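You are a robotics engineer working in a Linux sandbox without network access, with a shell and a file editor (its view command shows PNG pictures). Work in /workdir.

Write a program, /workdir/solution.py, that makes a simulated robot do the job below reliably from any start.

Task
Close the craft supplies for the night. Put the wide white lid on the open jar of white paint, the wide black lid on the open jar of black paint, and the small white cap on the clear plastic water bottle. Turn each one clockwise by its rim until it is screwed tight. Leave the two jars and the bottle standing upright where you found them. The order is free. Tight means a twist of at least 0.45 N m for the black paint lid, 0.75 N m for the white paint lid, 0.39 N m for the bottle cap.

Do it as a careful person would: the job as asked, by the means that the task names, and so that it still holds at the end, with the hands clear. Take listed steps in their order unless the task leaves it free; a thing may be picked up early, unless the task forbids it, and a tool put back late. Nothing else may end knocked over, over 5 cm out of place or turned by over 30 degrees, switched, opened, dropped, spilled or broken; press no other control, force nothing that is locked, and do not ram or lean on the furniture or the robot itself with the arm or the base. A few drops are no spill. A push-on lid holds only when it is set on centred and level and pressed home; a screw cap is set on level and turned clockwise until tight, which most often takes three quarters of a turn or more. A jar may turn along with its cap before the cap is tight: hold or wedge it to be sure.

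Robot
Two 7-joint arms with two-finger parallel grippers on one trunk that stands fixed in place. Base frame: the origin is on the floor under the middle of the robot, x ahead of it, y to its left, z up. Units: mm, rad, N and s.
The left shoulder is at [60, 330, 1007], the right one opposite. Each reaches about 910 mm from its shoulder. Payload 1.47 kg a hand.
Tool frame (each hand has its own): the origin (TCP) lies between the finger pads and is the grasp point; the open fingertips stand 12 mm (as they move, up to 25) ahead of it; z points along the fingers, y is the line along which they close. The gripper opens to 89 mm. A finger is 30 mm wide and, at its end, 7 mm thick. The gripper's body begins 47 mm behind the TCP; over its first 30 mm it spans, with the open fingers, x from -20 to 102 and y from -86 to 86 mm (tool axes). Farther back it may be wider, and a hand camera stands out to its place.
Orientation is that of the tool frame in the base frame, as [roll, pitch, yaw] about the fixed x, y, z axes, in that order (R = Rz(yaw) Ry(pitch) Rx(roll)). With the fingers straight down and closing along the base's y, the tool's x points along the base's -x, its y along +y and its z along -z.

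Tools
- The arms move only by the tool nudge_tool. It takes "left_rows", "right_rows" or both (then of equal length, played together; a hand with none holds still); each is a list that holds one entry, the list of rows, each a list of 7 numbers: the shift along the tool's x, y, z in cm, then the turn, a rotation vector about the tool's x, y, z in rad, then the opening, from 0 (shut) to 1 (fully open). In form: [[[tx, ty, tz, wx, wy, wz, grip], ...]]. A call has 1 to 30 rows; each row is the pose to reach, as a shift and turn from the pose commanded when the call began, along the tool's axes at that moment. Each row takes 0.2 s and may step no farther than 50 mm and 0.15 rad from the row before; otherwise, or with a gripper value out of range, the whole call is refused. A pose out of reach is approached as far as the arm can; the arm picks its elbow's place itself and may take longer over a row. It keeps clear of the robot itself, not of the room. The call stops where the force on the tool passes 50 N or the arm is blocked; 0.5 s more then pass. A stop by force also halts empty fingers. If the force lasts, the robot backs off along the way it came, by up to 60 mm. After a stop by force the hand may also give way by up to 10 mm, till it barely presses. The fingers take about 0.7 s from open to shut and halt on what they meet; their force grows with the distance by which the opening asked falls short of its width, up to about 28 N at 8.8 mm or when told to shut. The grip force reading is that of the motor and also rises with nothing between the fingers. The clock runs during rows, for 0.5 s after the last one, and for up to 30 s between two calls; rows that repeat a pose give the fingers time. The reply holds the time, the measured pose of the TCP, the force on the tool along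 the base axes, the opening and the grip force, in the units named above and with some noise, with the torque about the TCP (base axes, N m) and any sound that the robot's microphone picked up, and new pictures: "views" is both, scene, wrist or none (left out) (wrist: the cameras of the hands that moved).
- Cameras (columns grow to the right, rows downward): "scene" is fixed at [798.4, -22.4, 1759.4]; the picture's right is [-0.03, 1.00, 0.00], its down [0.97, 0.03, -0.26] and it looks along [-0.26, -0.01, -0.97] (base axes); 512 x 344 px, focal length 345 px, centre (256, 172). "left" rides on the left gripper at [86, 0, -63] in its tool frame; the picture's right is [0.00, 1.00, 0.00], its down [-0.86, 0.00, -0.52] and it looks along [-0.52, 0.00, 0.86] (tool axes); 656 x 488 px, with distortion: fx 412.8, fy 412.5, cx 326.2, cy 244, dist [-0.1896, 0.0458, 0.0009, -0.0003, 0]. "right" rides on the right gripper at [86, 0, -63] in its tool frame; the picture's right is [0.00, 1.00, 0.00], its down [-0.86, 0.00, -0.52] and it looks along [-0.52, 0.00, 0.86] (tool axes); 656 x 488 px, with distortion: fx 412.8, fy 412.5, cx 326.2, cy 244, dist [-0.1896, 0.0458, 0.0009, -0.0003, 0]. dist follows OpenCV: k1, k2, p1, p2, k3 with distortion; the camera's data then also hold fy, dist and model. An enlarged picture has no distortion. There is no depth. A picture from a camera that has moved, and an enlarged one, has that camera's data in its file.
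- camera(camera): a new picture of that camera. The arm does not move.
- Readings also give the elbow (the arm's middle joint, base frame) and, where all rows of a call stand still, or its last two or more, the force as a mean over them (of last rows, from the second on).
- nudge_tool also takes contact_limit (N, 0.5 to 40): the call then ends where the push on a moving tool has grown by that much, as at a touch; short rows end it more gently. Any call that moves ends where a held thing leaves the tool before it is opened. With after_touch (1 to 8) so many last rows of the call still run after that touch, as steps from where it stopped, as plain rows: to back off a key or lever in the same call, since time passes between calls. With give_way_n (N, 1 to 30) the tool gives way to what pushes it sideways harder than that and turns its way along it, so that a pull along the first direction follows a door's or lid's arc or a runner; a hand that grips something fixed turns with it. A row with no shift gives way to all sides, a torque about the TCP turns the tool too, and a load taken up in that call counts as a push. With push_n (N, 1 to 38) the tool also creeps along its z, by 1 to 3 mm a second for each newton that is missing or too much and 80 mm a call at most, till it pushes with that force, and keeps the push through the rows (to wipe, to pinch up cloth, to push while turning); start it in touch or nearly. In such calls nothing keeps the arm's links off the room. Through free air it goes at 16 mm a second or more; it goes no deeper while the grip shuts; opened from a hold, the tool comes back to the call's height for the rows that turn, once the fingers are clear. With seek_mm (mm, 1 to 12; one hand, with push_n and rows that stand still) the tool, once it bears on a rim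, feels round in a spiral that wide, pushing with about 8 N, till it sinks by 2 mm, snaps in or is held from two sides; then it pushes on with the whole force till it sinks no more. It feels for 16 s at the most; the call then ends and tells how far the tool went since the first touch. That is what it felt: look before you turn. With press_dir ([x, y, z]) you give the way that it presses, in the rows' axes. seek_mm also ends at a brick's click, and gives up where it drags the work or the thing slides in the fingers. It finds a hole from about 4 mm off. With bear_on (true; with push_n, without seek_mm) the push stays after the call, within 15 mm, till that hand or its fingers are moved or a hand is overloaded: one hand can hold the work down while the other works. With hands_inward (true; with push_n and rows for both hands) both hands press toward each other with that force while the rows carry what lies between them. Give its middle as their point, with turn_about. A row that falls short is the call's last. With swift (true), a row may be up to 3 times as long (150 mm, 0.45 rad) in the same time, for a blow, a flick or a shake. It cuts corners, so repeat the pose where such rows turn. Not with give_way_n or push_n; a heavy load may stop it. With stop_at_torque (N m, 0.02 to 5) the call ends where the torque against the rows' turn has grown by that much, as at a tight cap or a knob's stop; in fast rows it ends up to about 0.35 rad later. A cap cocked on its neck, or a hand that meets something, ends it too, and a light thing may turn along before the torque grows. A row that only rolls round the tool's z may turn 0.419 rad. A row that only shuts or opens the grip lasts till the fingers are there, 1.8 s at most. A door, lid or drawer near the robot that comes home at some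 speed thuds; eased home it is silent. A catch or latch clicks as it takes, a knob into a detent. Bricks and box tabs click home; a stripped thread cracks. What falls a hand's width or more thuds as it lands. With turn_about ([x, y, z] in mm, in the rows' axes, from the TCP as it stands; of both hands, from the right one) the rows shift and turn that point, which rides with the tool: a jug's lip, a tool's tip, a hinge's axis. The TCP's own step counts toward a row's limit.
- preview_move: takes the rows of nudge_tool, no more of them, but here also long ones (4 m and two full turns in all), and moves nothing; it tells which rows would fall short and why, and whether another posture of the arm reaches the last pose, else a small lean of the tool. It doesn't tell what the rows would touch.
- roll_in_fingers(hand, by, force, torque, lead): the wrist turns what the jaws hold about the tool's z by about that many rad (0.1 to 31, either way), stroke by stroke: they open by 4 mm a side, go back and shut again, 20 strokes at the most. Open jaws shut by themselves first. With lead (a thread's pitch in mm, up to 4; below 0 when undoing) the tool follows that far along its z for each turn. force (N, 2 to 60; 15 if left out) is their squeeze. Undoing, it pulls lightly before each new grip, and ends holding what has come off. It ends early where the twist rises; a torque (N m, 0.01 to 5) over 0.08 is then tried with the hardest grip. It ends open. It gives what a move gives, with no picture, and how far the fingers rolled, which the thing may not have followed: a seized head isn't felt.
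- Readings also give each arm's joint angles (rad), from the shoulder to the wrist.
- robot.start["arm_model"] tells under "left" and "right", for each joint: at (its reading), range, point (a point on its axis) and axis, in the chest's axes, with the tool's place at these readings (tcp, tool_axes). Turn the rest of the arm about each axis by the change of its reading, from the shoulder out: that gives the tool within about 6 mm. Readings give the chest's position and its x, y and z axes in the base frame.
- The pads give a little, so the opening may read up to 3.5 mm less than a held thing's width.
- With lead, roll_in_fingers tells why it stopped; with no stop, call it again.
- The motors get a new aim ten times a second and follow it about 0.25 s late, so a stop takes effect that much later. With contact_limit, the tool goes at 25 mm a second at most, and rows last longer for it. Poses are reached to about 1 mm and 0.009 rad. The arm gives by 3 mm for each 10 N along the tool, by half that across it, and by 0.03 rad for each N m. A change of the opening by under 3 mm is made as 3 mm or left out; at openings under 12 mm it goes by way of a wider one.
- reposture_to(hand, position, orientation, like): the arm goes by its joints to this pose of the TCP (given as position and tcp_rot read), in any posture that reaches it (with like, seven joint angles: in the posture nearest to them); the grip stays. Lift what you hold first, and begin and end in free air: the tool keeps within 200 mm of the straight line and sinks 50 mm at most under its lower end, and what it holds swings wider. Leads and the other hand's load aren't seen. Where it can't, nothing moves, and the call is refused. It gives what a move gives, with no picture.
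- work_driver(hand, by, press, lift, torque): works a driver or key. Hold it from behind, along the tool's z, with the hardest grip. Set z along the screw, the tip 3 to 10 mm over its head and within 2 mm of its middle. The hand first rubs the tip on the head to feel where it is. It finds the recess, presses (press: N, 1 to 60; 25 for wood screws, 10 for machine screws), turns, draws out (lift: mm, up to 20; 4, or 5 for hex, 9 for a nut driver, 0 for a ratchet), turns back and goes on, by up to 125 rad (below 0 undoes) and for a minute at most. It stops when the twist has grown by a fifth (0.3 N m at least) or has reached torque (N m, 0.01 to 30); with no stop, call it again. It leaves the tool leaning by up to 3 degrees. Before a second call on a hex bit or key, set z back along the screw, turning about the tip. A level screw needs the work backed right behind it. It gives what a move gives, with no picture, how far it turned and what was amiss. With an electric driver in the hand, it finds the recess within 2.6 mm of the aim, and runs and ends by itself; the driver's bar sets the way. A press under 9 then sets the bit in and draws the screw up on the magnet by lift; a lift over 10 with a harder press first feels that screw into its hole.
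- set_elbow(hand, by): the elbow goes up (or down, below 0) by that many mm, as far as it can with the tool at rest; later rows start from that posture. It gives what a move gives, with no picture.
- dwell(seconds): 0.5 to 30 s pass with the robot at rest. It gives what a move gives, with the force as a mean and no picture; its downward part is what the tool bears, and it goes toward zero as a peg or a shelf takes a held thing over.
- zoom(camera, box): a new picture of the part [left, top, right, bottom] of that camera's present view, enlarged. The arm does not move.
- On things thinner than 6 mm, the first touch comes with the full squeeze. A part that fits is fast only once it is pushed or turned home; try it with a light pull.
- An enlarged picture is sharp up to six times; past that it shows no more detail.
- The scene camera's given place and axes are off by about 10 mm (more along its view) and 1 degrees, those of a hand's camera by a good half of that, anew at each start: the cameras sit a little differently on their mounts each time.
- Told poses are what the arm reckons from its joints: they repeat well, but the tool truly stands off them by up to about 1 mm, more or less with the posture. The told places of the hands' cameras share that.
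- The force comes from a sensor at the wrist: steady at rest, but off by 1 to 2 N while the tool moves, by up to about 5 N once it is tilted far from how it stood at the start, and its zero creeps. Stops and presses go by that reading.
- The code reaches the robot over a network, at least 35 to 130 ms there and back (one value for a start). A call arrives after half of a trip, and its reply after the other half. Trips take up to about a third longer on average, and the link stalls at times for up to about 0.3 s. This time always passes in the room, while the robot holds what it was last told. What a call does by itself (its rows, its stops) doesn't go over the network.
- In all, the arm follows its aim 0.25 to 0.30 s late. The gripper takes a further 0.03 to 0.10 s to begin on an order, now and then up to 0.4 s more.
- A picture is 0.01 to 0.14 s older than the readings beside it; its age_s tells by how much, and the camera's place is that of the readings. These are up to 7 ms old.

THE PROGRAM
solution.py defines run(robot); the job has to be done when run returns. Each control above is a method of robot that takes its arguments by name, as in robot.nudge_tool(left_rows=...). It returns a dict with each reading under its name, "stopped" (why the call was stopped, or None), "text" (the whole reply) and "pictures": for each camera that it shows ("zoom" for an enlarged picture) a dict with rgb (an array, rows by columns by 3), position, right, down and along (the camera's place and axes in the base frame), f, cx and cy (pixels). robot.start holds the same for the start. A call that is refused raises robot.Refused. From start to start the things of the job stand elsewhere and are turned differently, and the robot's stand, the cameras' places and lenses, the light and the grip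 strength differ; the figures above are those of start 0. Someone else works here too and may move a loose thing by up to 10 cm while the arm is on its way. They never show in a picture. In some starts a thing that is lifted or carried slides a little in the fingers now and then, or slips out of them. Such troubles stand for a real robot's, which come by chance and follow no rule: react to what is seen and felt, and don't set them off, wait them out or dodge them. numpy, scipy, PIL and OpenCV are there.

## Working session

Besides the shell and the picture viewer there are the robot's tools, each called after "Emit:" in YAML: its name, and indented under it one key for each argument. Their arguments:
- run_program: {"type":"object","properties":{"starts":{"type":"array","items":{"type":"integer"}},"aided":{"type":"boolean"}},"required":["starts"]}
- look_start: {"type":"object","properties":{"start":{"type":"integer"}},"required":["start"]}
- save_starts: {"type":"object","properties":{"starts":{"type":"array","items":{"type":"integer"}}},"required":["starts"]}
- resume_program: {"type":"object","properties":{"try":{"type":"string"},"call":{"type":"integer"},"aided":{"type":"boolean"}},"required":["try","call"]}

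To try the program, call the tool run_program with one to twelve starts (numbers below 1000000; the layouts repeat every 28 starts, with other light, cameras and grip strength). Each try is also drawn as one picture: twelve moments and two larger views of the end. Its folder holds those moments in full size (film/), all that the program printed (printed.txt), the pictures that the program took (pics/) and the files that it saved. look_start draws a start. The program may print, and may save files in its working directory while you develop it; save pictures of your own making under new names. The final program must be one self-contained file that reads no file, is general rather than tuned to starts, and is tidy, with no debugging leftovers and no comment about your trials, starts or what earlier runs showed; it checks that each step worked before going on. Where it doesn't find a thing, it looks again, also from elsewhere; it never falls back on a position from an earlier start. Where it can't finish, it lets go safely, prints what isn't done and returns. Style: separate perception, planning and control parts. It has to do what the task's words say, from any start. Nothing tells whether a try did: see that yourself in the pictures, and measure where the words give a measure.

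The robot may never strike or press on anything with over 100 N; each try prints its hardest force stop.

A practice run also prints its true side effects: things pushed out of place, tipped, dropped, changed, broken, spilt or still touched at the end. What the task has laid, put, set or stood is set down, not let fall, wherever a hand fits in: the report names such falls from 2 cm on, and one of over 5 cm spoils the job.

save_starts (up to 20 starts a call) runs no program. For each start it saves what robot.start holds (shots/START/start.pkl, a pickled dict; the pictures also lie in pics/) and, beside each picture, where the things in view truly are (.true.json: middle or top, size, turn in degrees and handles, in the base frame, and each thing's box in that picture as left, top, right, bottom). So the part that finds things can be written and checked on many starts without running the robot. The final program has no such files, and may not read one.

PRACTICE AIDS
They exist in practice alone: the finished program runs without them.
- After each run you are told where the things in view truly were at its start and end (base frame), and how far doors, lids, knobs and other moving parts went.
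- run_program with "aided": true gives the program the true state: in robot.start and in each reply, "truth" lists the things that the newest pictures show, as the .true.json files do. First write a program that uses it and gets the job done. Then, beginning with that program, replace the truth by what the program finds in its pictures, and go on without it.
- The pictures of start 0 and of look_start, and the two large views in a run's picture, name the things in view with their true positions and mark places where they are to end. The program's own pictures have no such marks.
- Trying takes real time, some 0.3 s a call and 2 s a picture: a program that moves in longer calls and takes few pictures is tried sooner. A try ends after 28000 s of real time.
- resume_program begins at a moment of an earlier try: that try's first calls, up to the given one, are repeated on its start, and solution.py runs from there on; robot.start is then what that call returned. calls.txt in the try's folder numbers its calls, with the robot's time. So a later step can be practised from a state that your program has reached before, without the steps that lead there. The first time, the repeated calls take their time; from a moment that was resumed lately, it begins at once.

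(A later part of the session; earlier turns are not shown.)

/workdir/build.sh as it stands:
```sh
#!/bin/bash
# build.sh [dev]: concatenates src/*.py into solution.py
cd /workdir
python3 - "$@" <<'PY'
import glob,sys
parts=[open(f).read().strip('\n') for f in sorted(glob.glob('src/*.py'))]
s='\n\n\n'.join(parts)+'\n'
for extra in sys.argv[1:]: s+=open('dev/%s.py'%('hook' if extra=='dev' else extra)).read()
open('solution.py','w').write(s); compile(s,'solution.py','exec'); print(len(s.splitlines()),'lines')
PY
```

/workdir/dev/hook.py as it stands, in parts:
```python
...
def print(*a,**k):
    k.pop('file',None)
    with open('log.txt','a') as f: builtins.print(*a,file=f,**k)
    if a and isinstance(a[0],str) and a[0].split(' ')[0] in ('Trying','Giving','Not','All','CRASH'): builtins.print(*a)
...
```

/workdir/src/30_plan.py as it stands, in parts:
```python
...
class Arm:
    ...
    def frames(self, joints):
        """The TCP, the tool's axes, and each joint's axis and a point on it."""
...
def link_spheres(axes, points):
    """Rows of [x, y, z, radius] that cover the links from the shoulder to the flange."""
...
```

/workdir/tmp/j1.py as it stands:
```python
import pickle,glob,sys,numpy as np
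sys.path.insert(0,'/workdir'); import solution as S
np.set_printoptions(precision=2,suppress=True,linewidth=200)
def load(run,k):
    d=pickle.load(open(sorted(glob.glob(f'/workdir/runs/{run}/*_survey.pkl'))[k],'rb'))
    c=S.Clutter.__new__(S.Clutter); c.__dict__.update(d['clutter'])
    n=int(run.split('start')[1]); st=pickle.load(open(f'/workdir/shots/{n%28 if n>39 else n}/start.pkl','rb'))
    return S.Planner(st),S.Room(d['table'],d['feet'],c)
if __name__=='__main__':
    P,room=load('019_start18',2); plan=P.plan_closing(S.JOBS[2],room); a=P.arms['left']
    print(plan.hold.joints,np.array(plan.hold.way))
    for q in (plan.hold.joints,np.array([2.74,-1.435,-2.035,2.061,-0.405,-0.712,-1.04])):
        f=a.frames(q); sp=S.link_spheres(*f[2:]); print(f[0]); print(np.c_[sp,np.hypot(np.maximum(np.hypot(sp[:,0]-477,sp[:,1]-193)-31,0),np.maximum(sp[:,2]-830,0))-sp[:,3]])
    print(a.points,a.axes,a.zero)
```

```bash
cd /workdir && grep -A30 "close bottle" runs/030_start57/log.txt | cut -c1-420; echo; grep -B7 -A9 "STOP" runs/030_start59/log.txt | cut -c1-330; grep -h "MOVEFAIL" runs/030_start61/log.txt | cut -c1-500; ls runs/030_start57/ runs/030_start57/film; ls runs/030_start57/pics | tail -20
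```

```text
== close bottle hold left -70 t10 lean 20 stroke [ -82.5 -117.5] pick -88 tallest 50.0 plan 0.1s
  locate bottle moved [ 2.5 -1.5 -1.6] err [-0.6 -0.6 -1. ] score 0.62
  locate bottle moved [ 0.3 -0.7 -0.5] err [-0.3 -1.2 -1.5] score 0.50
  locate cap moved [ 2.3  0.3 -0.5] err [ 1.8 -0.4  0.1] score 0.38
  locate cap moved [ 0.3  0.8 -0.1] err [ 2.1  0.5 -0. ] score 0.28
  grasped cap w 31.1 gf 27.9 F [0.6, 0.1, 0.2] c295 t496
   STOP stopped in row 13 (right hand): the held thing left the tool; the commanded pose is now the measured one c296 t496
MOVEFAIL from [ 722.6  -129.5   789.     -1.54    1.92] to [ 616.96  120.68 1005.76   -1.44    1.92] ended [ 718.5  -130.6   991.     -1.54    1.92] [0.07 0.81 0.22 0.87 0.18 1.41 1.74] ["right joints allow a turn about the tool's z of: [1.396, -5.061]", 'heard: thud', 'stopped in row 13 (right hand): the held thing left the tool; the commanded pose is now the measured one']
Trying again, because the right hand was stopped: stopped in row 13 (right hand): the held thing left the tool; the commanded pose is now the measured one.
  set down [ 718.5 -130.3  961.8] weights [] c297 t501
MOVEFAIL from [ 718.5  -130.4   991.3    -1.54    1.92] to [ 719.23 -152.82 1052.08   -1.54    1.92] ended [ 718.3  -150.5  1043.8    -1.54    1.92] [0.09 0.99 0.23 0.38 0.15 1.72 1.78] ['right hand out of reach, approached as far as the arm can: row 7 (row 7: the arm is stretched; short by 9.0 mm and 0.0 rad)', "right joints allow a turn about the tool's z of: [1.222, -4.887]"]
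Trying again, because the right hand fell short of its aim.
RISE right [ 716.9 -150.4 1050.1   -1.5    1.9] c300 t506
survey {'black jar': ([493.0, -247.0], 0.6), 'white jar': ([574.0, -19.0], 0.7), 'bottle': ([617.0, 121.0], 3.6)} c327 t546
== carry bottle left t10 [  4.2 -21. ] to [837.3  31.3] lift 12 3 tallest 50.0 plan 0.0s
  locate bottle moved [ 2.8 -2.1 -1.2] err [-0.3 -0.2 -0.7] score 0.54
  locate bottle moved [ 0.8  0.2 -0.9] err [ 0.5 -0.  -1.6] score 0.46
  grasped bottle w 61.2 gf 28.0 F [-0.8, 0.2, 3.5] c334 t561
  sag 4.0 true -0
  set down [837.4  31.3 758.9] weights [3.3 3.3 3.6 3.5 3.1 2.9 3.2 2.7 3.  3.1 3.1 3.2] c361 t599
survey {'black jar': ([493.0, -247.0], 0.6), 'white jar': ([574.0, -19.0], 0.7), 'bottle': ([838.0, 32.0], 0.9)} c386 t639
Not done: the cap is not screwed tight.
END c386 t639 real 1114

== close white jar hold right 55 t23 lean 20 stroke [72.5 37.5] pick 76 tallest 50.0 plan 0.1s
  locate white jar moved [0.  0.7 0.9] err [ 0.8  0.  -0.5] score 0.44
  locate white jar moved [-0.2 -0.5  0. ] err [ 0.6 -0.4 -0.5] score 0.39
  grasped white jar w 61.6 gf 27.7 F [-1.1, -1.5, -2.7] c154 t255
  locate white lid moved [ 0.5 -0.5  0.9] err [ 0.1  0.3 -0.5] score 0.38
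  locate white lid moved [-0.1 -0.1 -0.5] err [ 0.1  0.3 -1. ] score 0.25
  grasped white lid w 60.8 gf 27.7 F [0.1, 0.2, 0.1] c160 t264
   STOP stopped in row 5 (left hand): the held thing left the tool; the commanded pose is now the measured one c161 t264
MOVEFAIL from [479.1  224.7  785.1    1.33   1.92] to [498.6  -24.12 878.35   1.27   1.92] ended [479.7  225.2  842.9    1.33   1.91] [-0.14  0.11  0.24  2.31  0.43  0.82  1.12] ["left joints allow a turn about the tool's z of: [4.189, -1.92]", 'stopped in row 5 (left hand): the held thing left the tool; the commanded pose is no
Trying again, because the left hand was stopped: stopped in row 5 (left hand): the held thing left the tool; the commanded pose is now the measured one.
  set down [479.8 225.7 817.2] weights [] c162 t267
survey {'black jar': ([564.0, -205.0], 1.0), 'white jar': ([499.0, -24.0], 1.0), 'bottle': ([683.0, -3.0], 0.5), 'white lid': ([479.0, 228.0], 1.4), 'cap': ([620.0, -81.0], 0.8)} c176 t288
== close white jar hold right 85 t23 lean 20 stroke [102.5  67.5] pick 106 tallest 50.0 plan 0.1s
  locate white jar moved [-0.6  0.2  0.7] err [-0.2 -0.8 -0.7] score 0.48
  locate white jar moved [-0.1 -0.2  0.1] err [-0.3 -1.  -0.5] score 0.45
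  grasped white jar w 61.6 gf 28.1 F [-2.6, -1.0, -2.5] c182 t299
  locate white lid moved [ 0.8 -1.2  0.3] err [ 1.1  0.1 -1. ] score 0.38
MOVEFAIL from [ 329.5  -400.1  1076.8     0.      1.22] to [ 482.39 -176.21  872.43    0.17    0.17] ended [ 419.4  -129.3   956.7     0.1     0.62] [-0.23 -0.67  1.2   2.9   0.91 -0.17  0.04] ["right hand out of reach, approached as far as the arm can: row 1 (row 1: the arm would meet the robot's body; short by 27.0 mm and 0.087 rad)", "right joints allow a turn about the tool's z of: [0.0, -0.175]"]
runs/030_start57/:
01_survey.pkl
02_hover.pkl
03_survey.pkl
04_hover.pkl
05_survey.pkl
06_survey.pkl
07_survey.pkl
08_survey.pkl
calls.txt
film
film.png
log.txt
pics
printed.txt
solution.py

runs/030_start57/film:
00_0s.png
01_28s.png
02_57s.png
03_94s.png
04_118s.png
05_149s.png
06_190s.png
07_237s.png
08_297s.png
09_414s.png
10_519s.png
11_639s.png
414_zoom.json
414_zoom.png
415_zoom.json
415_zoom.png
416_zoom.json
416_zoom.png
417_zoom.json
417_zoom.png
419_left.json
419_left.png
421_left.json
421_left.png
423_left.json
423_left.png
427_right.json
427_right.png
429_right.json
429_right.png
431_right.json
431_right.png
```

View /workdir/runs/030_start57/film.png

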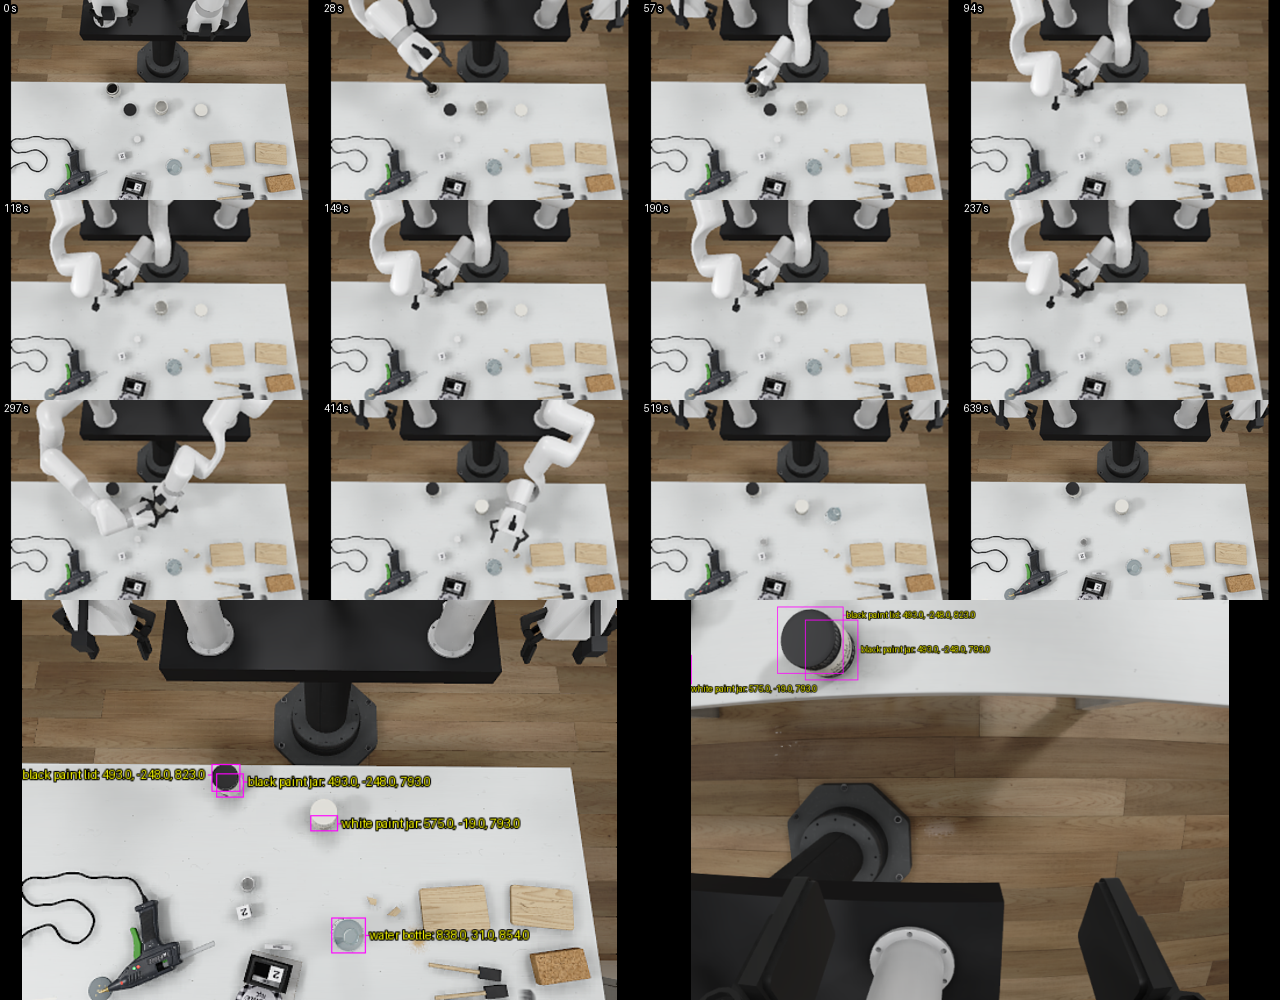

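```bash
cd /workdir && ./build.sh >/dev/null && grep -h -B2 -A1 "no room" runs/030*/log.txt | cut -c1-200 | grep -v "^survey"; grep -h DEVIATE runs/030*/log.txt; cat > tmp/d5.py <<'EOF'
import sys; sys.path.insert(0,'/workdir/tmp')
from j1 import *
np.set_printoptions(precision=0,suppress=True,linewidth=200)
P,room=load('025_start9',0)
for h,q in (('right',[-0.23,-0.67,1.2,2.9,0.91,-0.17,0.04]),('left',[-0.07,-0.89,0.96,3.,0.2,0.06,0.71]),('left',[0.04,-0.95,0.77,3.02,0.2,0.2,0.58]),('left',[-0.36,-0.93,1.32,2.9,-0.04,-0.11,1.15]),('left',[0.2,-0.71,0.41,2.9,-1.16,0.23,1.67])):
    a=P.arms[h]; tcp,tool,axes,pts=a.frames(np.array(q)); sp=S.link_spheres(axes,pts)
    print(h,q,'tcp',tcp,'elbow',pts[3],'wrist',pts[5],'flange',pts[6]); 
    up=sp[[9,10,11,15,16,17]]; fore=sp[[0,1,2,3,4,5,12,13,14]]
    print('   fore-upper gap',(S.cdist(fore[:,:3],up[:,:3])-fore[:,3:]-up[:,3]).min(1),'mast',(np.hypot(sp[:,0]+150,sp[:,1])-sp[:,3]).min().round(),'low',(sp[:,2]-sp[:,3]).min().round())
EOF
python3 tmp/d5.py
```

```text
== carry bottle left t20 [-8.2 -8.2] to [855.4 -10.6] lift 40 2 tallest 50.0 plan 9.1s
Trying again, because the left arm has no room in the posture that it has taken.
--
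== close white jar hold right 25 t23 lean 20 stroke [42.5  7.5] pick 47 tallest 50.0 plan 0.1s
Trying again, because the right arm has no room in the posture that it has taken.
DEVIATE 2.63 left [0.8, 0.14, -0.26, 2.57, -2.42, 0.86, 2.88] [-1.32, -1.19, 1.97, 2.72, 0.21, -0.78, 1.2]
DEVIATE 0.44 right [-1.34, -1.67, 1.92, 2.58, 0.21, -0.82, 1.6] [-1.48, -1.39, 2.08, 2.55, 0.45, -0.9, 1.16]
right [-0.23, -0.67, 1.2, 2.9, 0.91, -0.17, 0.04] tcp [ 419. -129.  957.] elbow [ -92. -244. 1248.] wrist [ 175. -157. 1038.] flange [ 297. -141. 1044.]
   fore-upper gap [116.  95.  73.  44.  27.  23. 143. 127. 114.] mast 148.0 low 987.0
left [-0.07, -0.89, 0.96, 3.0, 0.2, 0.06, 0.71] tcp [393. 137. 963.] elbow [-145.  272. 1215.] wrist [ 161.  191. 1064.] flange [ 273.  139. 1052.]
   fore-upper gap [ 85.  81.  83.  61.  37.  18. 148. 136. 108.] mast 158.0 low 993.0
left [0.04, -0.95, 0.77, 3.02, 0.2, 0.2, 0.58] tcp [386. 162. 974.] elbow [-158.  302. 1208.] wrist [ 157.  207. 1085.] flange [ 272.  163. 1070.]
   fore-upper gap [ 81.  77.  79.  57.  33.  15. 148. 138. 106.] mast 189.0 low 991.0
left [-0.36, -0.93, 1.32, 2.9, -0.04, -0.11, 1.15] tcp [404.  79. 941.] elbow [-135.  202. 1193.] wrist [ 176.  157. 1036.] flange [ 274.   84. 1015.]
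   fore-upper gap [102. 105. 114.  95.  69.  37. 164. 149. 126.] mast 92.0 low 969.0
left [0.2, -0.71, 0.41, 2.9, -1.16, 0.23, 1.67] tcp [392. 134. 965.] elbow [ -96.  340. 1260.] wrist [ 200.  216. 1116.] flange [ 271.  138. 1053.]
   fore-upper gap [ 87. 115. 150. 137. 100.  50. 149. 137. 117.] mast 257.0 low 1004.0
```

```bash
cd /workdir && wc -l src/*.py dev/*.py && cat build.sh && cat src/00_head.py && cat src/10_view.py
```

```text
   146 src/00_head.py
   190 src/10_view.py
   254 src/20_things.py
    61 src/25_eyes.py
   488 src/30_plan.py
    96 src/40_ctrl.py
   266 src/50_skills.py
   129 src/60_job.py
    64 dev/base.py
    25 dev/cam.py
    16 dev/e1.py
    27 dev/e2.py
    24 dev/e3.py
    33 dev/e4.py
    47 dev/e5.py
    15 dev/e6.py
    36 dev/e7.py
    12 dev/fake.py
   120 dev/hook.py
    27 dev/kin.py
    13 dev/layouts.py
     8 dev/load.py
    21 dev/util.py
    21 dev/x1.py
    15 dev/x2.py
    21 dev/x3.py
    43 dev/x4.py
    16 dev/x5.py
  2234 total
#!/bin/bash
# build.sh [dev]: concatenates src/*.py into solution.py
cd /workdir
python3 - "$@" <<'PY'
import glob,sys
parts=[open(f).read().strip('\n') for f in sorted(glob.glob('src/*.py'))]
s='\n\n\n'.join(parts)+'\n'
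for extra in sys.argv[1:]: s+=open('dev/%s.py'%('hook' if extra=='dev' else extra)).read()
open('solution.py','w').write(s); compile(s,'solution.py','exec'); print(len(s.splitlines()),'lines')
PY
"""Screw the lids onto two paint jars and the cap onto a water bottle.

One hand holds a container on the table from the side while the other sets the
lid on and turns it by its rim, stroke by stroke, up to a measured twist.  A
container that cannot be worked on where it stands is carried to a free spot and
put back afterwards.

Units are mm, rad, N and N m.  A pose is [x, y, z, heading, tilt]: the TCP's
place, the bearing of the hand's camera side, and how far the fingers point below
the horizontal.  The fingers always close along a level line.
"""
from collections import Counter
from contextlib import suppress
from copy import copy
from dataclasses import dataclass, field, replace
from functools import cache, cached_property
from itertools import product

import cv2
import numpy as np
from scipy import ndimage
from scipy.optimize import least_squares
from scipy.spatial.distance import cdist
from scipy.spatial.transform import Rotation

HANDS = ("left", "right")
UP = np.array([0.0, 0.0, 1.0])
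FULL_OPENING = 88.8
WORK_AREA = ((230.0, 990.0), (-420.0, 420.0))
USUAL_TABLE_HEIGHT = 760.0
rad = np.radians


class Trouble(Exception):
    """A step did not go as planned."""


class Slip(Trouble):
    """A thing slid in the fingers, through no fault of the plan."""


# =============================================================================
# The things of the job
# =============================================================================

@dataclass(frozen=True)
class Shape:
    """A round thing; its outline is a stack of (radius, top height) cylinders."""
    outline: tuple
    weight: float = 0.0

    @property
    def radius(self):
        return self.outline[0][0]

    @property
    def height(self):
        return self.outline[-1][1]


JAR = Shape(((31.0, 54.0), (27.3, 66.0)), weight=1.3)
BOTTLE = Shape(((32.0, 140.0), (24.0, 160.0), (16.0, 188.0)), weight=3.2)
LID = Shape(((30.3, 13.0),))
CAP = Shape(((16.0, 16.0),))


@dataclass(frozen=True)
class Job:
    container: str
    lid: str
    twist: float


SHAPES = {"black jar": JAR, "white jar": JAR, "bottle": BOTTLE,
          "black lid": LID, "white lid": LID, "cap": CAP}
JOBS = (Job("black jar", "black lid", 0.45),
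        Job("white jar", "white lid", 0.75),
        Job("bottle", "cap", 0.39))
LID_OF = {job.container: job.lid for job in JOBS}


def closed_height(container):
    return SHAPES[container].height + 4.0


# =============================================================================
# Geometry
# =============================================================================

def other(hand):
    return HANDS[1 - HANDS.index(hand)]


def wrap(angle):
    return (angle + np.pi) % (2 * np.pi) - np.pi


def bearing(vector):
    return float(np.arctan2(vector[1], vector[0]))


def unit(vector):
    return vector / np.linalg.norm(vector, axis=-1, keepdims=True)


def axes_of(heading, tilt):
    """The tool's axes as the columns of a matrix; also takes arrays."""
    ch, sh, ct, st = np.cos(heading), np.sin(heading), np.cos(tilt), np.sin(tilt)
    x = np.stack([ch * st, sh * st, ct + 0 * ch], -1)
    z = np.stack([ch * ct, sh * ct, -st + 0 * ch], -1)
    return np.stack([x, np.cross(z, x), z], -1)


def pose_at(point, in_tool, heading, tilt):
    """The pose that brings a point of the tool frame to a point of the room."""
    return np.r_[np.asarray(point) - axes_of(heading, tilt) @ in_tool, heading, tilt]


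def shifted(pose, shift):
    return pose + np.r_[shift, 0.0, 0.0]


def backed(pose, distance):
    return shifted(pose, -distance * axes_of(*pose[3:])[:, 2])


def swung(pose, centre, angle):
    """The pose turned about the upright line through centre."""
    turn = Rotation.from_rotvec(angle * UP).as_matrix()[:2, :2]
    return np.r_[centre[:2] + turn @ (pose[:2] - centre[:2]), pose[2], pose[3] + angle, pose[4]]


def densify(waypoints, step=30.0, turn=0.12):
    """Poses in small steps along straight legs, without the first waypoint."""
    legs = []
    for a, b in zip(waypoints[:-1], waypoints[1:]):
        count = max(np.linalg.norm((b - a)[:3]) / step, np.linalg.norm((b - a)[3:]) / turn, 1)
        legs.append(np.linspace(a, b, int(np.ceil(count)) + 1)[1:])
    return np.vstack(legs)


def fingertip(opening):
    """How far the fingertips stand ahead of the TCP: they move on an arc."""
    return float(np.sqrt(51.4 ** 2 - (opening / 2 - 10.3) ** 2) - 26.5)


# =============================================================================
# Perception: pictures and cameras
# =============================================================================

class View:
    """A picture with its camera.

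    A camera's error is its shift and turn in its own axes, the shift of the
    picture's centre, and the part by which the focal length is longer than told.
    """

    def __init__(self, picture, error=np.zeros(9)):
        self.rgb = np.asarray(picture["rgb"], np.float32)
        self.grey = self.rgb.mean(2)
        axes = np.array([picture["right"], picture["down"], picture["along"]], float).T
        self.told = (np.array(picture["position"], float), Rotation.from_matrix(axes).as_matrix(),
                     np.array([picture["cx"], picture["cy"]]) - 0.5,
                     np.array([picture["f"], picture.get("fy") or picture["f"]]))
        self.lens = np.zeros(5) if picture.get("dist") is None else np.array(picture["dist"], float)
        self.size = np.array(self.grey.shape[::-1])
        self.correct(error)

    def correct(self, error):
        position, axes, centre, focal = self.told
        self.position = position + axes @ error[:3]
        self.axes = axes @ Rotation.from_rotvec(error[3:6]).as_matrix()
        self.centre, self.focal = centre + error[6:8], focal * (1 + error[8])
        return self

    def project(self, points):
        """Pixels of points; those far outside the field of view land outside the picture."""
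        local = (points - self.position) @ self.axes
        x, y = np.moveaxis(local[..., :2] / np.maximum(local[..., 2:], 1e-3), -1, 0)
        k1, k2, p1, p2, k3 = self.lens
        r2 = np.minimum(x * x + y * y, 2.0)
        scale = 1 + r2 * (k1 + r2 * (k2 + r2 * k3))
        bent = np.stack([x * scale + 2 * p1 * x * y + p2 * (r2 + 2 * x * x),
                         y * scale + 2 * p2 * x * y + p1 * (r2 + 2 * y * y)], -1)
        return np.clip(bent * self.focal + self.centre, -9999, 9999)

    def point_at(self, pixel, z):
        """The point at a height that a pixel shows; for pictures without distortion."""
        ray = self.axes @ np.r_[(pixel - self.centre) / self.focal, 1.0]
        return self.position + ray * (z - self.position[2]) / ray[2]

    def shows(self, points, border=3):
        pixels = self.project(points)
        return ((pixels > border) & (pixels < self.size - border)).all(-1)

    def normals(self, points, tangents):
        """Directions in the picture that cross the edges, from their left to their right."""
        along = unit(self.project(points + 0.1 * tangents) - self.project(points) + 1e-9)
        return np.stack([-along[:, 1], along[:, 0]], -1)

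    def grain(self, point):
        """Millimetres per pixel at a point."""
        return float((point - self.position) @ self.axes[:, 2] / self.focal[0])

    @cached_property
    def white(self):
        """The colour of the bare table: the commonest among the bright ones."""
        return np.median(self.rgb[self.grey >= 0.85 * np.percentile(self.grey[self.grey > 0], 85)], 0)

    @cached_property
    def edges(self):
        """Vectors toward the bright side of sharp edges, up to 1 long; soft shading gives none."""
        fine, coarse = gradient(blurred(self.grey, 0.9)), gradient(blurred(self.grey, 3.0))
        slope = np.linalg.norm(fine, axis=2) + 1e-6
        sharp = np.maximum(slope - np.linalg.norm(coarse, axis=2), 0)
        return fine * (np.log1p(sharp / 0.7) / 4 / slope)[..., None]


def sample(image, pixels):
    """Values between the pixels, for a table of places; zero outside the picture."""
    return cv2.remap(image, pixels.astype(np.float32), None, cv2.INTER_LINEAR)


def blurred(image, sigma):
    return cv2.GaussianBlur(image, (0, 0), sigma)


def gradient(image):
    return np.dstack([cv2.Sobel(image, cv2.CV_32F, *order, scale=1 / 8) for order in ((1, 0), (0, 1))])


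def table_grid(z, step):
    """Points all over the work area; rows run along x and columns along y."""
    xs, ys = (np.arange(low, high, step) for low, high in WORK_AREA)
    return np.stack(np.broadcast_arrays(xs[:, None], ys, z), -1)


def zoom_boxes(view, table):
    """Parts of the scene picture that cover the work area at about a millimetre per pixel."""
    pixels = view.project(table_grid(table, 20.0)).reshape(-1, 2)
    low, high = np.maximum(pixels.min(0), 0), np.minimum(pixels.max(0), view.size)
    size = np.minimum(view.size * 1.15 * view.focal[0] / (view.position[2] - table), high - low)
    counts = np.ceil((high - low - 8) / (size - 8)).astype(int)
    corners = product(*(np.linspace(*limits) for limits in zip(low, high - size, counts)))
    return [[*map(float, corner), *map(float, corner + size)] for corner in corners]


def overhead_picture(views, table):
    """What a camera at the same place would see looking straight down, a pixel to the millimetre."""
    grid, position = table_grid(table, 1.0), views[0].position
    total, weights = 0.0, 1e-9
    for view in views:
        pixels = view.project(grid)
        weight = np.clip(np.minimum(pixels, view.size - 1 - pixels).min(-1), 0, 16).astype(np.float32)
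        total, weights = total + weight[..., None] * sample(view.rgb, pixels), weights + weight
    return {"rgb": total / weights[..., None], "position": position, "right": (0, 1, 0), "down": (1, 0, 0),
            "along": (0, 0, -1), "f": position[2] - table,
            "cx": position[1] - grid[0, 0, 1] + 0.5, "cy": position[0] - grid[0, 0, 0] + 0.5}


# =============================================================================
# Perception: where the cameras truly sit
# =============================================================================

# Straight stretches of a finger's outline as its camera sees it, from the pad's middle at the tip.
FINGER_OUTLINE = (((15.75, 7.05, -15), (15.75, 7.05, -5)), ((14.36, 5.9, -0.8), (14.36, 3.6, -0.8)),
                  ((10, 0.2, -1), (-10, 0.2, -1)), ((-15, 0.2, -6), (-15, 0.2, -24)))
HAND_CAMERA_SPREAD = np.r_[4.0, 4.0, 8.0, [rad(0.55)] * 3, 7.0, 7.0, 0.01]
SCENE_CAMERA_SPREAD = np.r_[8.0, 8.0, 18.0, [rad(1.0)] * 3, 15.0, 15.0, 0.01]


@dataclass(frozen=True)
class Calibration:
    """A camera's error as far as it is known.  The columns of doubt span what is still open."""
    error: np.ndarray
    doubt: np.ndarray

    @classmethod
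    def unknown(cls, spread):
        return cls(np.zeros(9), np.diag(spread))


def brightest_of(views):
    """The last view with each pixel at its brightest, which leaves only the fingers dark."""
    merged = copy(views[-1])
    merged.grey = np.max([view.grey for view in views], 0)
    return merged


def finger_edges(opening):
    """Points on the fingers' outline in the tool frame, and tangents that have the finger at their left."""
    corners = np.array(FINGER_OUTLINE) + [0.0, opening / 2, fingertip(opening)]
    points = np.concatenate([np.linspace(a, b, 10) for a, b in corners])
    tangents = np.repeat(unit(corners[:, 1] - corners[:, 0]), 10, 0)
    mirror = np.array([1.0, -1.0, 1.0])
    return np.vstack([points, points * mirror]), np.vstack([tangents, -tangents * mirror])


def rising_edges(grey, pixels, normals, reach):
    """How far along each normal the picture turns from dark to bright, and how sharply."""
    steps = np.linspace(-reach, reach, 4 * reach + 1)
    slopes = np.gradient(sample(grey, pixels[:, None] + steps[:, None] * normals[:, None]), steps, axis=1)
    peak, near = slopes.max(1), np.abs(steps - steps[slopes.argmax(1)][:, None]) < 2.1
    weights = np.maximum(slopes - 0.6 * peak[:, None], 0) * near
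    return (weights @ steps) / (weights.sum(1) + 1e-9), peak


def calibrate_on_fingers(shots):
    """A hand camera's calibration from (view, tool frame, opening) shots of its own fingers."""
    spread = np.r_[HAND_CAMERA_SPREAD, 0.3, [0.6] * len(shots)]

    def outlines(guess):
        error = guess * spread
        for (view, (tcp, tool), opening), play in zip(shots, error[10:]):
            points, tangents = finger_edges(opening + play)
            yield view.correct(error[:9]), points @ tool.T + tcp, tangents @ tool.T

    def misses(guess):
        pixels = np.vstack([view.project(points) for view, points, _ in outlines(guess)])
        return (((pixels - found) * normals).sum(1) + guess[9] * spread[9])[clear]

    guess = np.zeros(len(spread))
    for reach in (48, 36, 24, 12, 6, 3, 3):
        rows = []
        for view, points, tangents in outlines(guess):
            pixels, normals = view.project(points), view.normals(points, tangents)
            offsets, sharpness = rising_edges(blurred(view.grey, max(0.7, reach / 12)), pixels, normals, reach)
            rows.append((pixels + offsets[:, None] * normals, normals,
                         (sharpness > 0.4 * np.percentile(sharpness, 70)) & view.shows(points)))
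        found, normals, clear = map(np.concatenate, zip(*rows))
        fit = least_squares(lambda x: np.r_[misses(x) / max(0.5, reach / 10), x], guess, loss="soft_l1")
        guess = fit.x
    if (np.abs(misses(guess)) < 0.8).sum() < 0.6 * len(clear):
        return Calibration.unknown(HAND_CAMERA_SPREAD)
    covariance = np.linalg.inv(fit.jac.T @ fit.jac)[:9, :9]
    return Calibration((guess * spread)[:9], spread[:9, None] * np.linalg.cholesky(covariance))
```

```bash
cd /workdir && cat src/20_things.py && cat src/25_eyes.py
```

```text
# =============================================================================
# Perception: the things of the job
# =============================================================================

@dataclass(frozen=True)
class Ring:
    """A level circle that shows as an edge.  Tone: 1 brighter inside, -1 darker, 0 either."""
    radius: float
    height: float
    tone: int
    behind: bool = True


@dataclass(frozen=True)
class Looks:
    """The edges of a thing: rings, the plainest first, and walls as (radius, bottom, top, tone).

    A fit that scores less than least has not found the thing.
    """
    least: float
    rings: tuple
    walls: tuple = ()

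    def raised(self, by):
        return Looks(self.least, tuple(replace(ring, height=ring.height + by) for ring in self.rings),
                     tuple((radius, low + by, high + by, tone) for radius, low, high, tone in self.walls))

    def edges_from(self, eye):
        """Points, tangents and tones of the edges that show to an eye, in the thing's own frame."""
        facing, distance = bearing(eye), np.hypot(*eye[:2])
        rows = []
        for ring in self.rings:
            for angle in np.linspace(0, 2 * np.pi, 64, endpoint=False):
                out = np.array([np.cos(angle), np.sin(angle), 0])
                if ring.behind or distance * np.cos(angle - facing) > ring.radius:
                    rows.append((ring.radius * out + ring.height * UP, np.cross(UP, out), ring.tone))
        for (radius, low, high, tone), side in product(self.walls, (1, -1)):
            if distance > 2 * radius:
                angle = facing + side * np.arccos(radius / distance)
                out = np.array([np.cos(angle), np.sin(angle), 0])
                rows += [(radius * out + z * UP, side * UP, tone) for z in np.arange(low, high, 3.0)]
        return tuple(map(np.array, zip(*rows)))


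def lid_looks(least, shape, top_radius, tone):
    return Looks(least, (Ring(top_radius, shape.height - 0.3, tone), Ring(shape.radius, 0.0, min(tone, 0), False)),
                 ((shape.radius, 2.0, shape.height, min(tone, 0)),))


JAR_RIM = (Ring(25.0, 65.7, -1), Ring(27.2, 65.7, 1))
LOOKS = {"black jar": Looks(0.34, JAR_RIM), "white jar": Looks(0.27, JAR_RIM),
         "bottle": Looks(0.24, (Ring(30.9, 104.8, -1), Ring(30.0, 1.0, -1, False))),
         "black lid": lid_looks(0.34, LID, 30.0, -1), "white lid": lid_looks(0.23, LID, 29.85, 1),
         "cap": lid_looks(0.23, CAP, 15.45, 1)}


def fit_scores(view, looks, feet):
    """How well the picture's edges agree with the thing at each of some places close together."""
    middle = feet.mean(0)
    points, tangents, tones = looks.edges_from(view.position - middle)
    inward = -view.normals(middle + points, tangents).astype(np.float32)
    edges = sample(view.edges, view.project(feet[:, None] + points))
    across = (edges * inward).sum(-1)
    agreement = np.maximum(np.where(tones == 0, np.abs(across), tones * across), 0)
    return (agreement ** 3 / ((edges ** 2).sum(-1) + 1e-9)).mean(1)


def lattice(centre, directions, reach, step):
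    """Points round a centre, along some directions."""
    line = step * np.arange(-np.ceil(reach / step), np.ceil(reach / step) + 1)
    return centre + np.array(list(product(line, repeat=len(directions)))) @ np.array(directions)


def fit_place(view, looks, guess, reach, directions=np.eye(3)[:2]):
    """The best foot within reach of a guess, along the given directions, and its score."""
    step = 1.4 * view.grain(guess + looks.rings[0].height * UP)
    patch = min(reach, 12.0)
    centres = lattice(guess, directions, reach - patch, 2 * patch)
    tried = [lattice(centre, directions, patch, step) for centre in centres]
    scores = np.concatenate([fit_scores(view, looks, feet) for feet in tried])
    best = np.vstack(tried)[scores.argmax()]
    for step in (step / 3, step / 9):
        feet = lattice(best, directions, 3 * step, step)
        scores = fit_scores(view, looks, feet)
        best = feet[scores.argmax()]
    return best, float(scores.max())


def fit_near(view, looks, guess, reach):
    """The foot of a thing close to a guess, or None.  Its size in the picture helps to tell its distance."""
    top = looks.rings[0].height * UP
    ray = unit(guess + top - view.position)
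    rough = max((fit_place(view, looks, guess + depth * ray, reach) for depth in (-3, 0, 3)), key=lambda fit: fit[1])
    ray = unit(rough[0] + top - view.position)
    across = unit(np.cross(ray, view.axes[:, 1]))
    foot, score = fit_place(view, looks, rough[0], 1.0, [across, np.cross(ray, across), 5 * ray])
    if score < looks.least * (0.7 + np.linalg.norm(foot - guess) / 30):
        return None
    return foot + 0.3 * ray * (guess[2] - foot[2]) / ray[2]


def ring_candidates(view, rings, table, count=8):
    """In an overhead view, the feet where most of some rings of one height shows, the best first."""
    height = rings[0].height
    offsets = np.dstack(np.mgrid[-70:71, -70:71][::-1])
    distance = np.linalg.norm(offsets, axis=2) + 1e-6
    kernel = 0.0
    for ring in rings:
        band = np.exp(-(distance - ring.radius / view.grain((table + height) * UP)) ** 2 / 2)
        kernel -= ring.tone * offsets * (band / band.sum() / distance)[..., None]
    edges = view.edges / np.maximum(np.linalg.norm(view.edges, axis=2, keepdims=True), 0.3)
    scores = sum(cv2.filter2D(edges[..., i], -1, kernel[..., i]) for i in (0, 1))
    peaks = np.argwhere((scores == cv2.dilate(scores, np.ones((21, 21)))) & (scores > 0.48))
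    peaks = peaks[np.argsort(-scores[tuple(peaks.T)])[:count]]
    return [view.point_at(peak[::-1], table + height) - height * UP for peak in peaks]


def patch_colours(view, centre, inner, outer):
    """The colours on a level ring-shaped patch, as parts of the bare table's."""
    angles, radii = np.meshgrid(np.linspace(0, 2 * np.pi, 40, endpoint=False), np.linspace(inner, outer, 6))
    points = centre + radii[..., None] * np.stack([np.cos(angles), np.sin(angles), 0 * angles], -1)
    return sample(view.rgb, view.project(points)).reshape(-1, 3) / view.white


def has_colours_of(name, view, centre):
    """Whether the inside of a ring is shaded as that thing's."""
    radius = LOOKS[name].rings[0].radius
    inside = patch_colours(view, centre, 0.15 * radius, 0.8 * radius)
    low, middle, high = np.percentile(inside.mean(1), [10, 50, 90])
    rim, wall = (np.median(patch_colours(view, centre, *band)) for band in ((25.8, 26.4), (21.0, 23.5)))
    tint = patch_colours(view, centre, 0.55 * radius, 0.9 * radius)
    blue = np.median((tint[:, 2] - tint[:, 0]) / (tint.mean(1) + 0.05))
    plain_white = low > 0.72 and high - low < 0.12 and -0.1 < blue < 0.03
    return {"black jar": 0.02 < low < 0.22 and rim > 0.55,
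            "white jar": low > 0.3 and rim - wall > 0.1 and blue < 0.03,
            "bottle": middle > 0.45 and blue > 0.03,
            "black lid": 0.02 < low and high < 0.6 and rim < 0.6 and high - low < 0.25 and abs(blue) < 0.045,
            "white lid": plain_white, "cap": plain_white}[name]


def face_of(name, closed):
    """The thing whose looks are seen from above, and how high it sits: a closed jar shows its lid."""
    if name in closed and SHAPES[name] == JAR:
        return LID_OF[name], closed_height(name) - LID.height
    return name, 0.0


def looks_of(name, closed):
    face, height = face_of(name, closed)
    return LOOKS[face].raised(height)


def find_thing(view, name, closed, table):
    """The foot of a thing in an overhead view, or None."""
    looks = looks_of(name, closed)
    top = looks.rings[0].height
    for foot in ring_candidates(view, [ring for ring in looks.rings if ring.height == top], table):
        if has_colours_of(face_of(name, closed)[0], view, foot + top * UP):
            return fit_place(view, looks, foot, 2.0)[0]
    return None


def align_cameras(sightings, calibrations, table):
    """The cameras' errors and the table's height, from (camera, view, name, foot) sightings of the same things."""
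    names = sorted({name for _, _, name, _ in sightings})
    heights = {name: LOOKS[name].rings[0].height for name in names}
    pixels = [view.project(foot + heights[name] * UP) for _, view, name, foot in sightings]
    first = [np.median([foot[:2] for _, _, seen, foot in sightings if seen == name], 0) for name in names]
    fixed = 9 * len(calibrations) + 1

    def unpack(x):
        errors = {camera: known.error + known.doubt @ part
                  for (camera, known), part in zip(calibrations.items(), x[1:fixed].reshape(-1, 9))}
        return errors, table + 15 * x[0], dict(zip(names, first + 10 * x[fixed:].reshape(-1, 2)))

    def misses(x):
        errors, z, places = unpack(x)
        gaps = [view.correct(errors[camera]).project(np.r_[places[name], z + heights[name]]) - pixel
                for (camera, view, name, _), pixel in zip(sightings, pixels)]
        return np.r_[np.ravel(gaps) / 0.8, x[:fixed]]

    guess = np.zeros(fixed + 2 * len(names))
    for loss in ("soft_l1", "cauchy"):
        guess = least_squares(misses, guess, loss=loss, f_scale=2.5).x
    return unpack(guess)[:2]


# =============================================================================
# Perception: everything else on the table
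# =============================================================================

class Clutter:
    """Whatever is neither bare table nor a thing of the job, taken to be as tall as it is wide."""
    STEP = 2.0
    LEVELS = (16.0, 32.0, 50.0)

    def __init__(self, view, overviews, table, feet):
        def on_table(source, mask):
            return sample(mask.astype(np.float32), source.project(table_grid(table, self.STEP))) > 0.5

        unseen = ndimage.binary_dilation(~on_table(view, view.grey > 0), iterations=5)
        bare = on_table(view, bare_table(view))
        for overview in overviews:
            bare |= unseen & on_table(overview, bare_table(overview))
        outline = np.zeros(bare.shape, np.uint8)
        broad = cv2.morphologyEx(bare.astype(np.uint8), cv2.MORPH_OPEN, np.ones((15, 15)))
        cv2.fillConvexPoly(outline, cv2.convexHull(cv2.findNonZero(broad)), 1)
        past_edge = ndimage.binary_erosion(np.cumsum(outline, 0) > 0, np.ones((7, 1)), border_value=1)
        own = on_table(view, silhouettes(view, feet))
        labels, count = ndimage.label(ndimage.binary_opening(past_edge & ~bare & ~own, np.ones((3, 3))))
        taken = (labels > 0) & (np.bincount(labels.ravel())[labels] > 30)
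        widths = ndimage.maximum(2 * self.distances(~taken), labels, np.arange(count + 1))
        classes = np.searchsorted(self.LEVELS[:-1], np.asarray(widths)[labels] - 8)
        self.ranges = [self.distances(taken & (classes == i)) for i in range(len(self.LEVELS))]
        self.bare = self.distances(taken | (outline == 0))
        self.tallest = self.LEVELS[-1]

    def distances(self, mask):
        return np.minimum(cv2.distanceTransform((~mask).astype(np.uint8), cv2.DIST_L2, 5), 500) * self.STEP

    def cells(self, xy):
        cells = np.rint((xy - np.array(WORK_AREA)[:, 0]) / self.STEP).astype(int)
        return tuple(np.clip(cells, 0, np.array(self.bare.shape) - 1).T)

    def gaps(self, xy, heights):
        """How far points over the table are from the nearest clutter."""
        cells = self.cells(xy)
        return np.min([np.hypot(ranges[cells], np.maximum(heights - min(level, self.tallest), 0))
                       for level, ranges in zip(self.LEVELS, self.ranges)], 0)

    def bare_radius(self, spot):
        return float(self.bare[self.cells(spot[:2])])


def bare_table(view):
    """Where an overhead view shows the table itself, in light or in shade."""
    colours = cv2.GaussianBlur(view.rgb, (0, 0), 1.5) / view.white
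    odd = (colours.mean(2) < 0.55) | (np.ptp(colours, axis=2) > 0.1)
    marked = (odd | (np.linalg.norm(view.edges, axis=2) > 0.33)).astype(np.uint8)
    labels, count = ndimage.label(cv2.morphologyEx(marked, cv2.MORPH_CLOSE, np.ones((7, 7))))
    sizes = np.bincount(labels.ravel(), minlength=count + 1)
    labels, count = ndimage.label((labels == 0) | (sizes[labels] < 70))
    return (labels > 0) & (np.bincount(labels.ravel())[labels] > 2500)


def silhouettes(view, feet):
    """The parts of a view that the things of the job cover, with a border."""
    mask = np.zeros(view.grey.shape, np.uint8)
    angles = np.linspace(0, 2 * np.pi, 24, endpoint=False)
    circle = np.c_[np.cos(angles), np.sin(angles), 0 * angles]
    for name, foot in feet.items():
        points = [foot + (radius + 7) * circle + z * UP for radius, top in SHAPES[name].outline for z in (0, top + 5)]
        cv2.fillConvexPoly(mask, cv2.convexHull(view.project(np.vstack(points)).astype(np.int32)), 1)
    return mask
# =============================================================================
# Perception: taking the pictures
# =============================================================================

class Eyes:
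    """Takes pictures, corrects them by what is known of the cameras, and finds the things."""

    def __init__(self, robot):
        self.robot = robot
        self.table = USUAL_TABLE_HEIGHT
        self.errors = dict.fromkeys(("scene", *HANDS), np.zeros(9))
        self.overviews = []

    def hand_view(self, hand):
        return View(self.robot.camera(camera=hand)["pictures"][hand], self.errors[hand])

    def scene_view(self):
        boxes = zoom_boxes(View(self.robot.start["pictures"]["scene"]), USUAL_TABLE_HEIGHT)
        parts = [View(self.robot.zoom(camera="scene", box=box)["pictures"]["zoom"]) for box in boxes]
        return View(overhead_picture(parts, USUAL_TABLE_HEIGHT), self.errors["scene"])

    def calibrate(self, views, finger_shots):
        """From each hand's views of the table and its shots of its own fingers."""
        calibrations = {hand: calibrate_on_fingers(finger_shots[hand]) for hand in HANDS}
        calibrations["scene"] = Calibration.unknown(SCENE_CAMERA_SPREAD)
        scene = self.scene_view()
        rough = self.things_in(scene, SHAPES, ())
        sightings = [("scene", scene, name, foot) for name, foot in rough.items()]
        for hand in HANDS:
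            for view in views[hand]:
                overhead = self.overhead(view.correct(calibrations[hand].error))
                sightings += [(hand, view, name, fit_place(view, LOOKS[name], foot, 2.0)[0])
                              for name, foot in self.things_in(overhead, rough, ()).items()
                              if np.linalg.norm(foot - rough[name]) < 90]
        if not sightings:
            raise Trouble("none of the things was found")
        self.errors, self.table = align_cameras(sightings, calibrations, self.table)
        self.overviews = [self.overhead(view.correct(self.errors[hand])) for hand in HANDS for view in views[hand]]

    def overhead(self, view):
        return View(overhead_picture([view], self.table))

    def things_in(self, overhead, names, closed):
        feet = {name: find_thing(overhead, name, closed, self.table) for name in names}
        return {name: foot for name, foot in feet.items() if foot is not None}

    def locate(self, hand, name, closed, guess):
        """The foot of a thing that should stand before the hand."""
        foot = fit_near(self.hand_view(hand), looks_of(name, closed), guess, 12.0)
        if foot is None:
            raise Trouble(f"the {name} is not where it was seen")
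        return foot

    def look_again(self, hand, name, foot):
        """A better foot for an open container that another hand has located."""
        return (foot + fit_place(self.hand_view(hand), LOOKS[name], foot, 4.0)[0]) / 2

    def sag(self, hand, name, closed, foot):
        """How far below the given foot a container hangs that is held from the side."""
        view, looks = self.hand_view(hand), looks_of(name, closed)
        return max(np.arange(0.0, 42.0, 4.0), key=lambda drop: fit_place(view, looks, foot - drop * UP, 2.0)[1])
```

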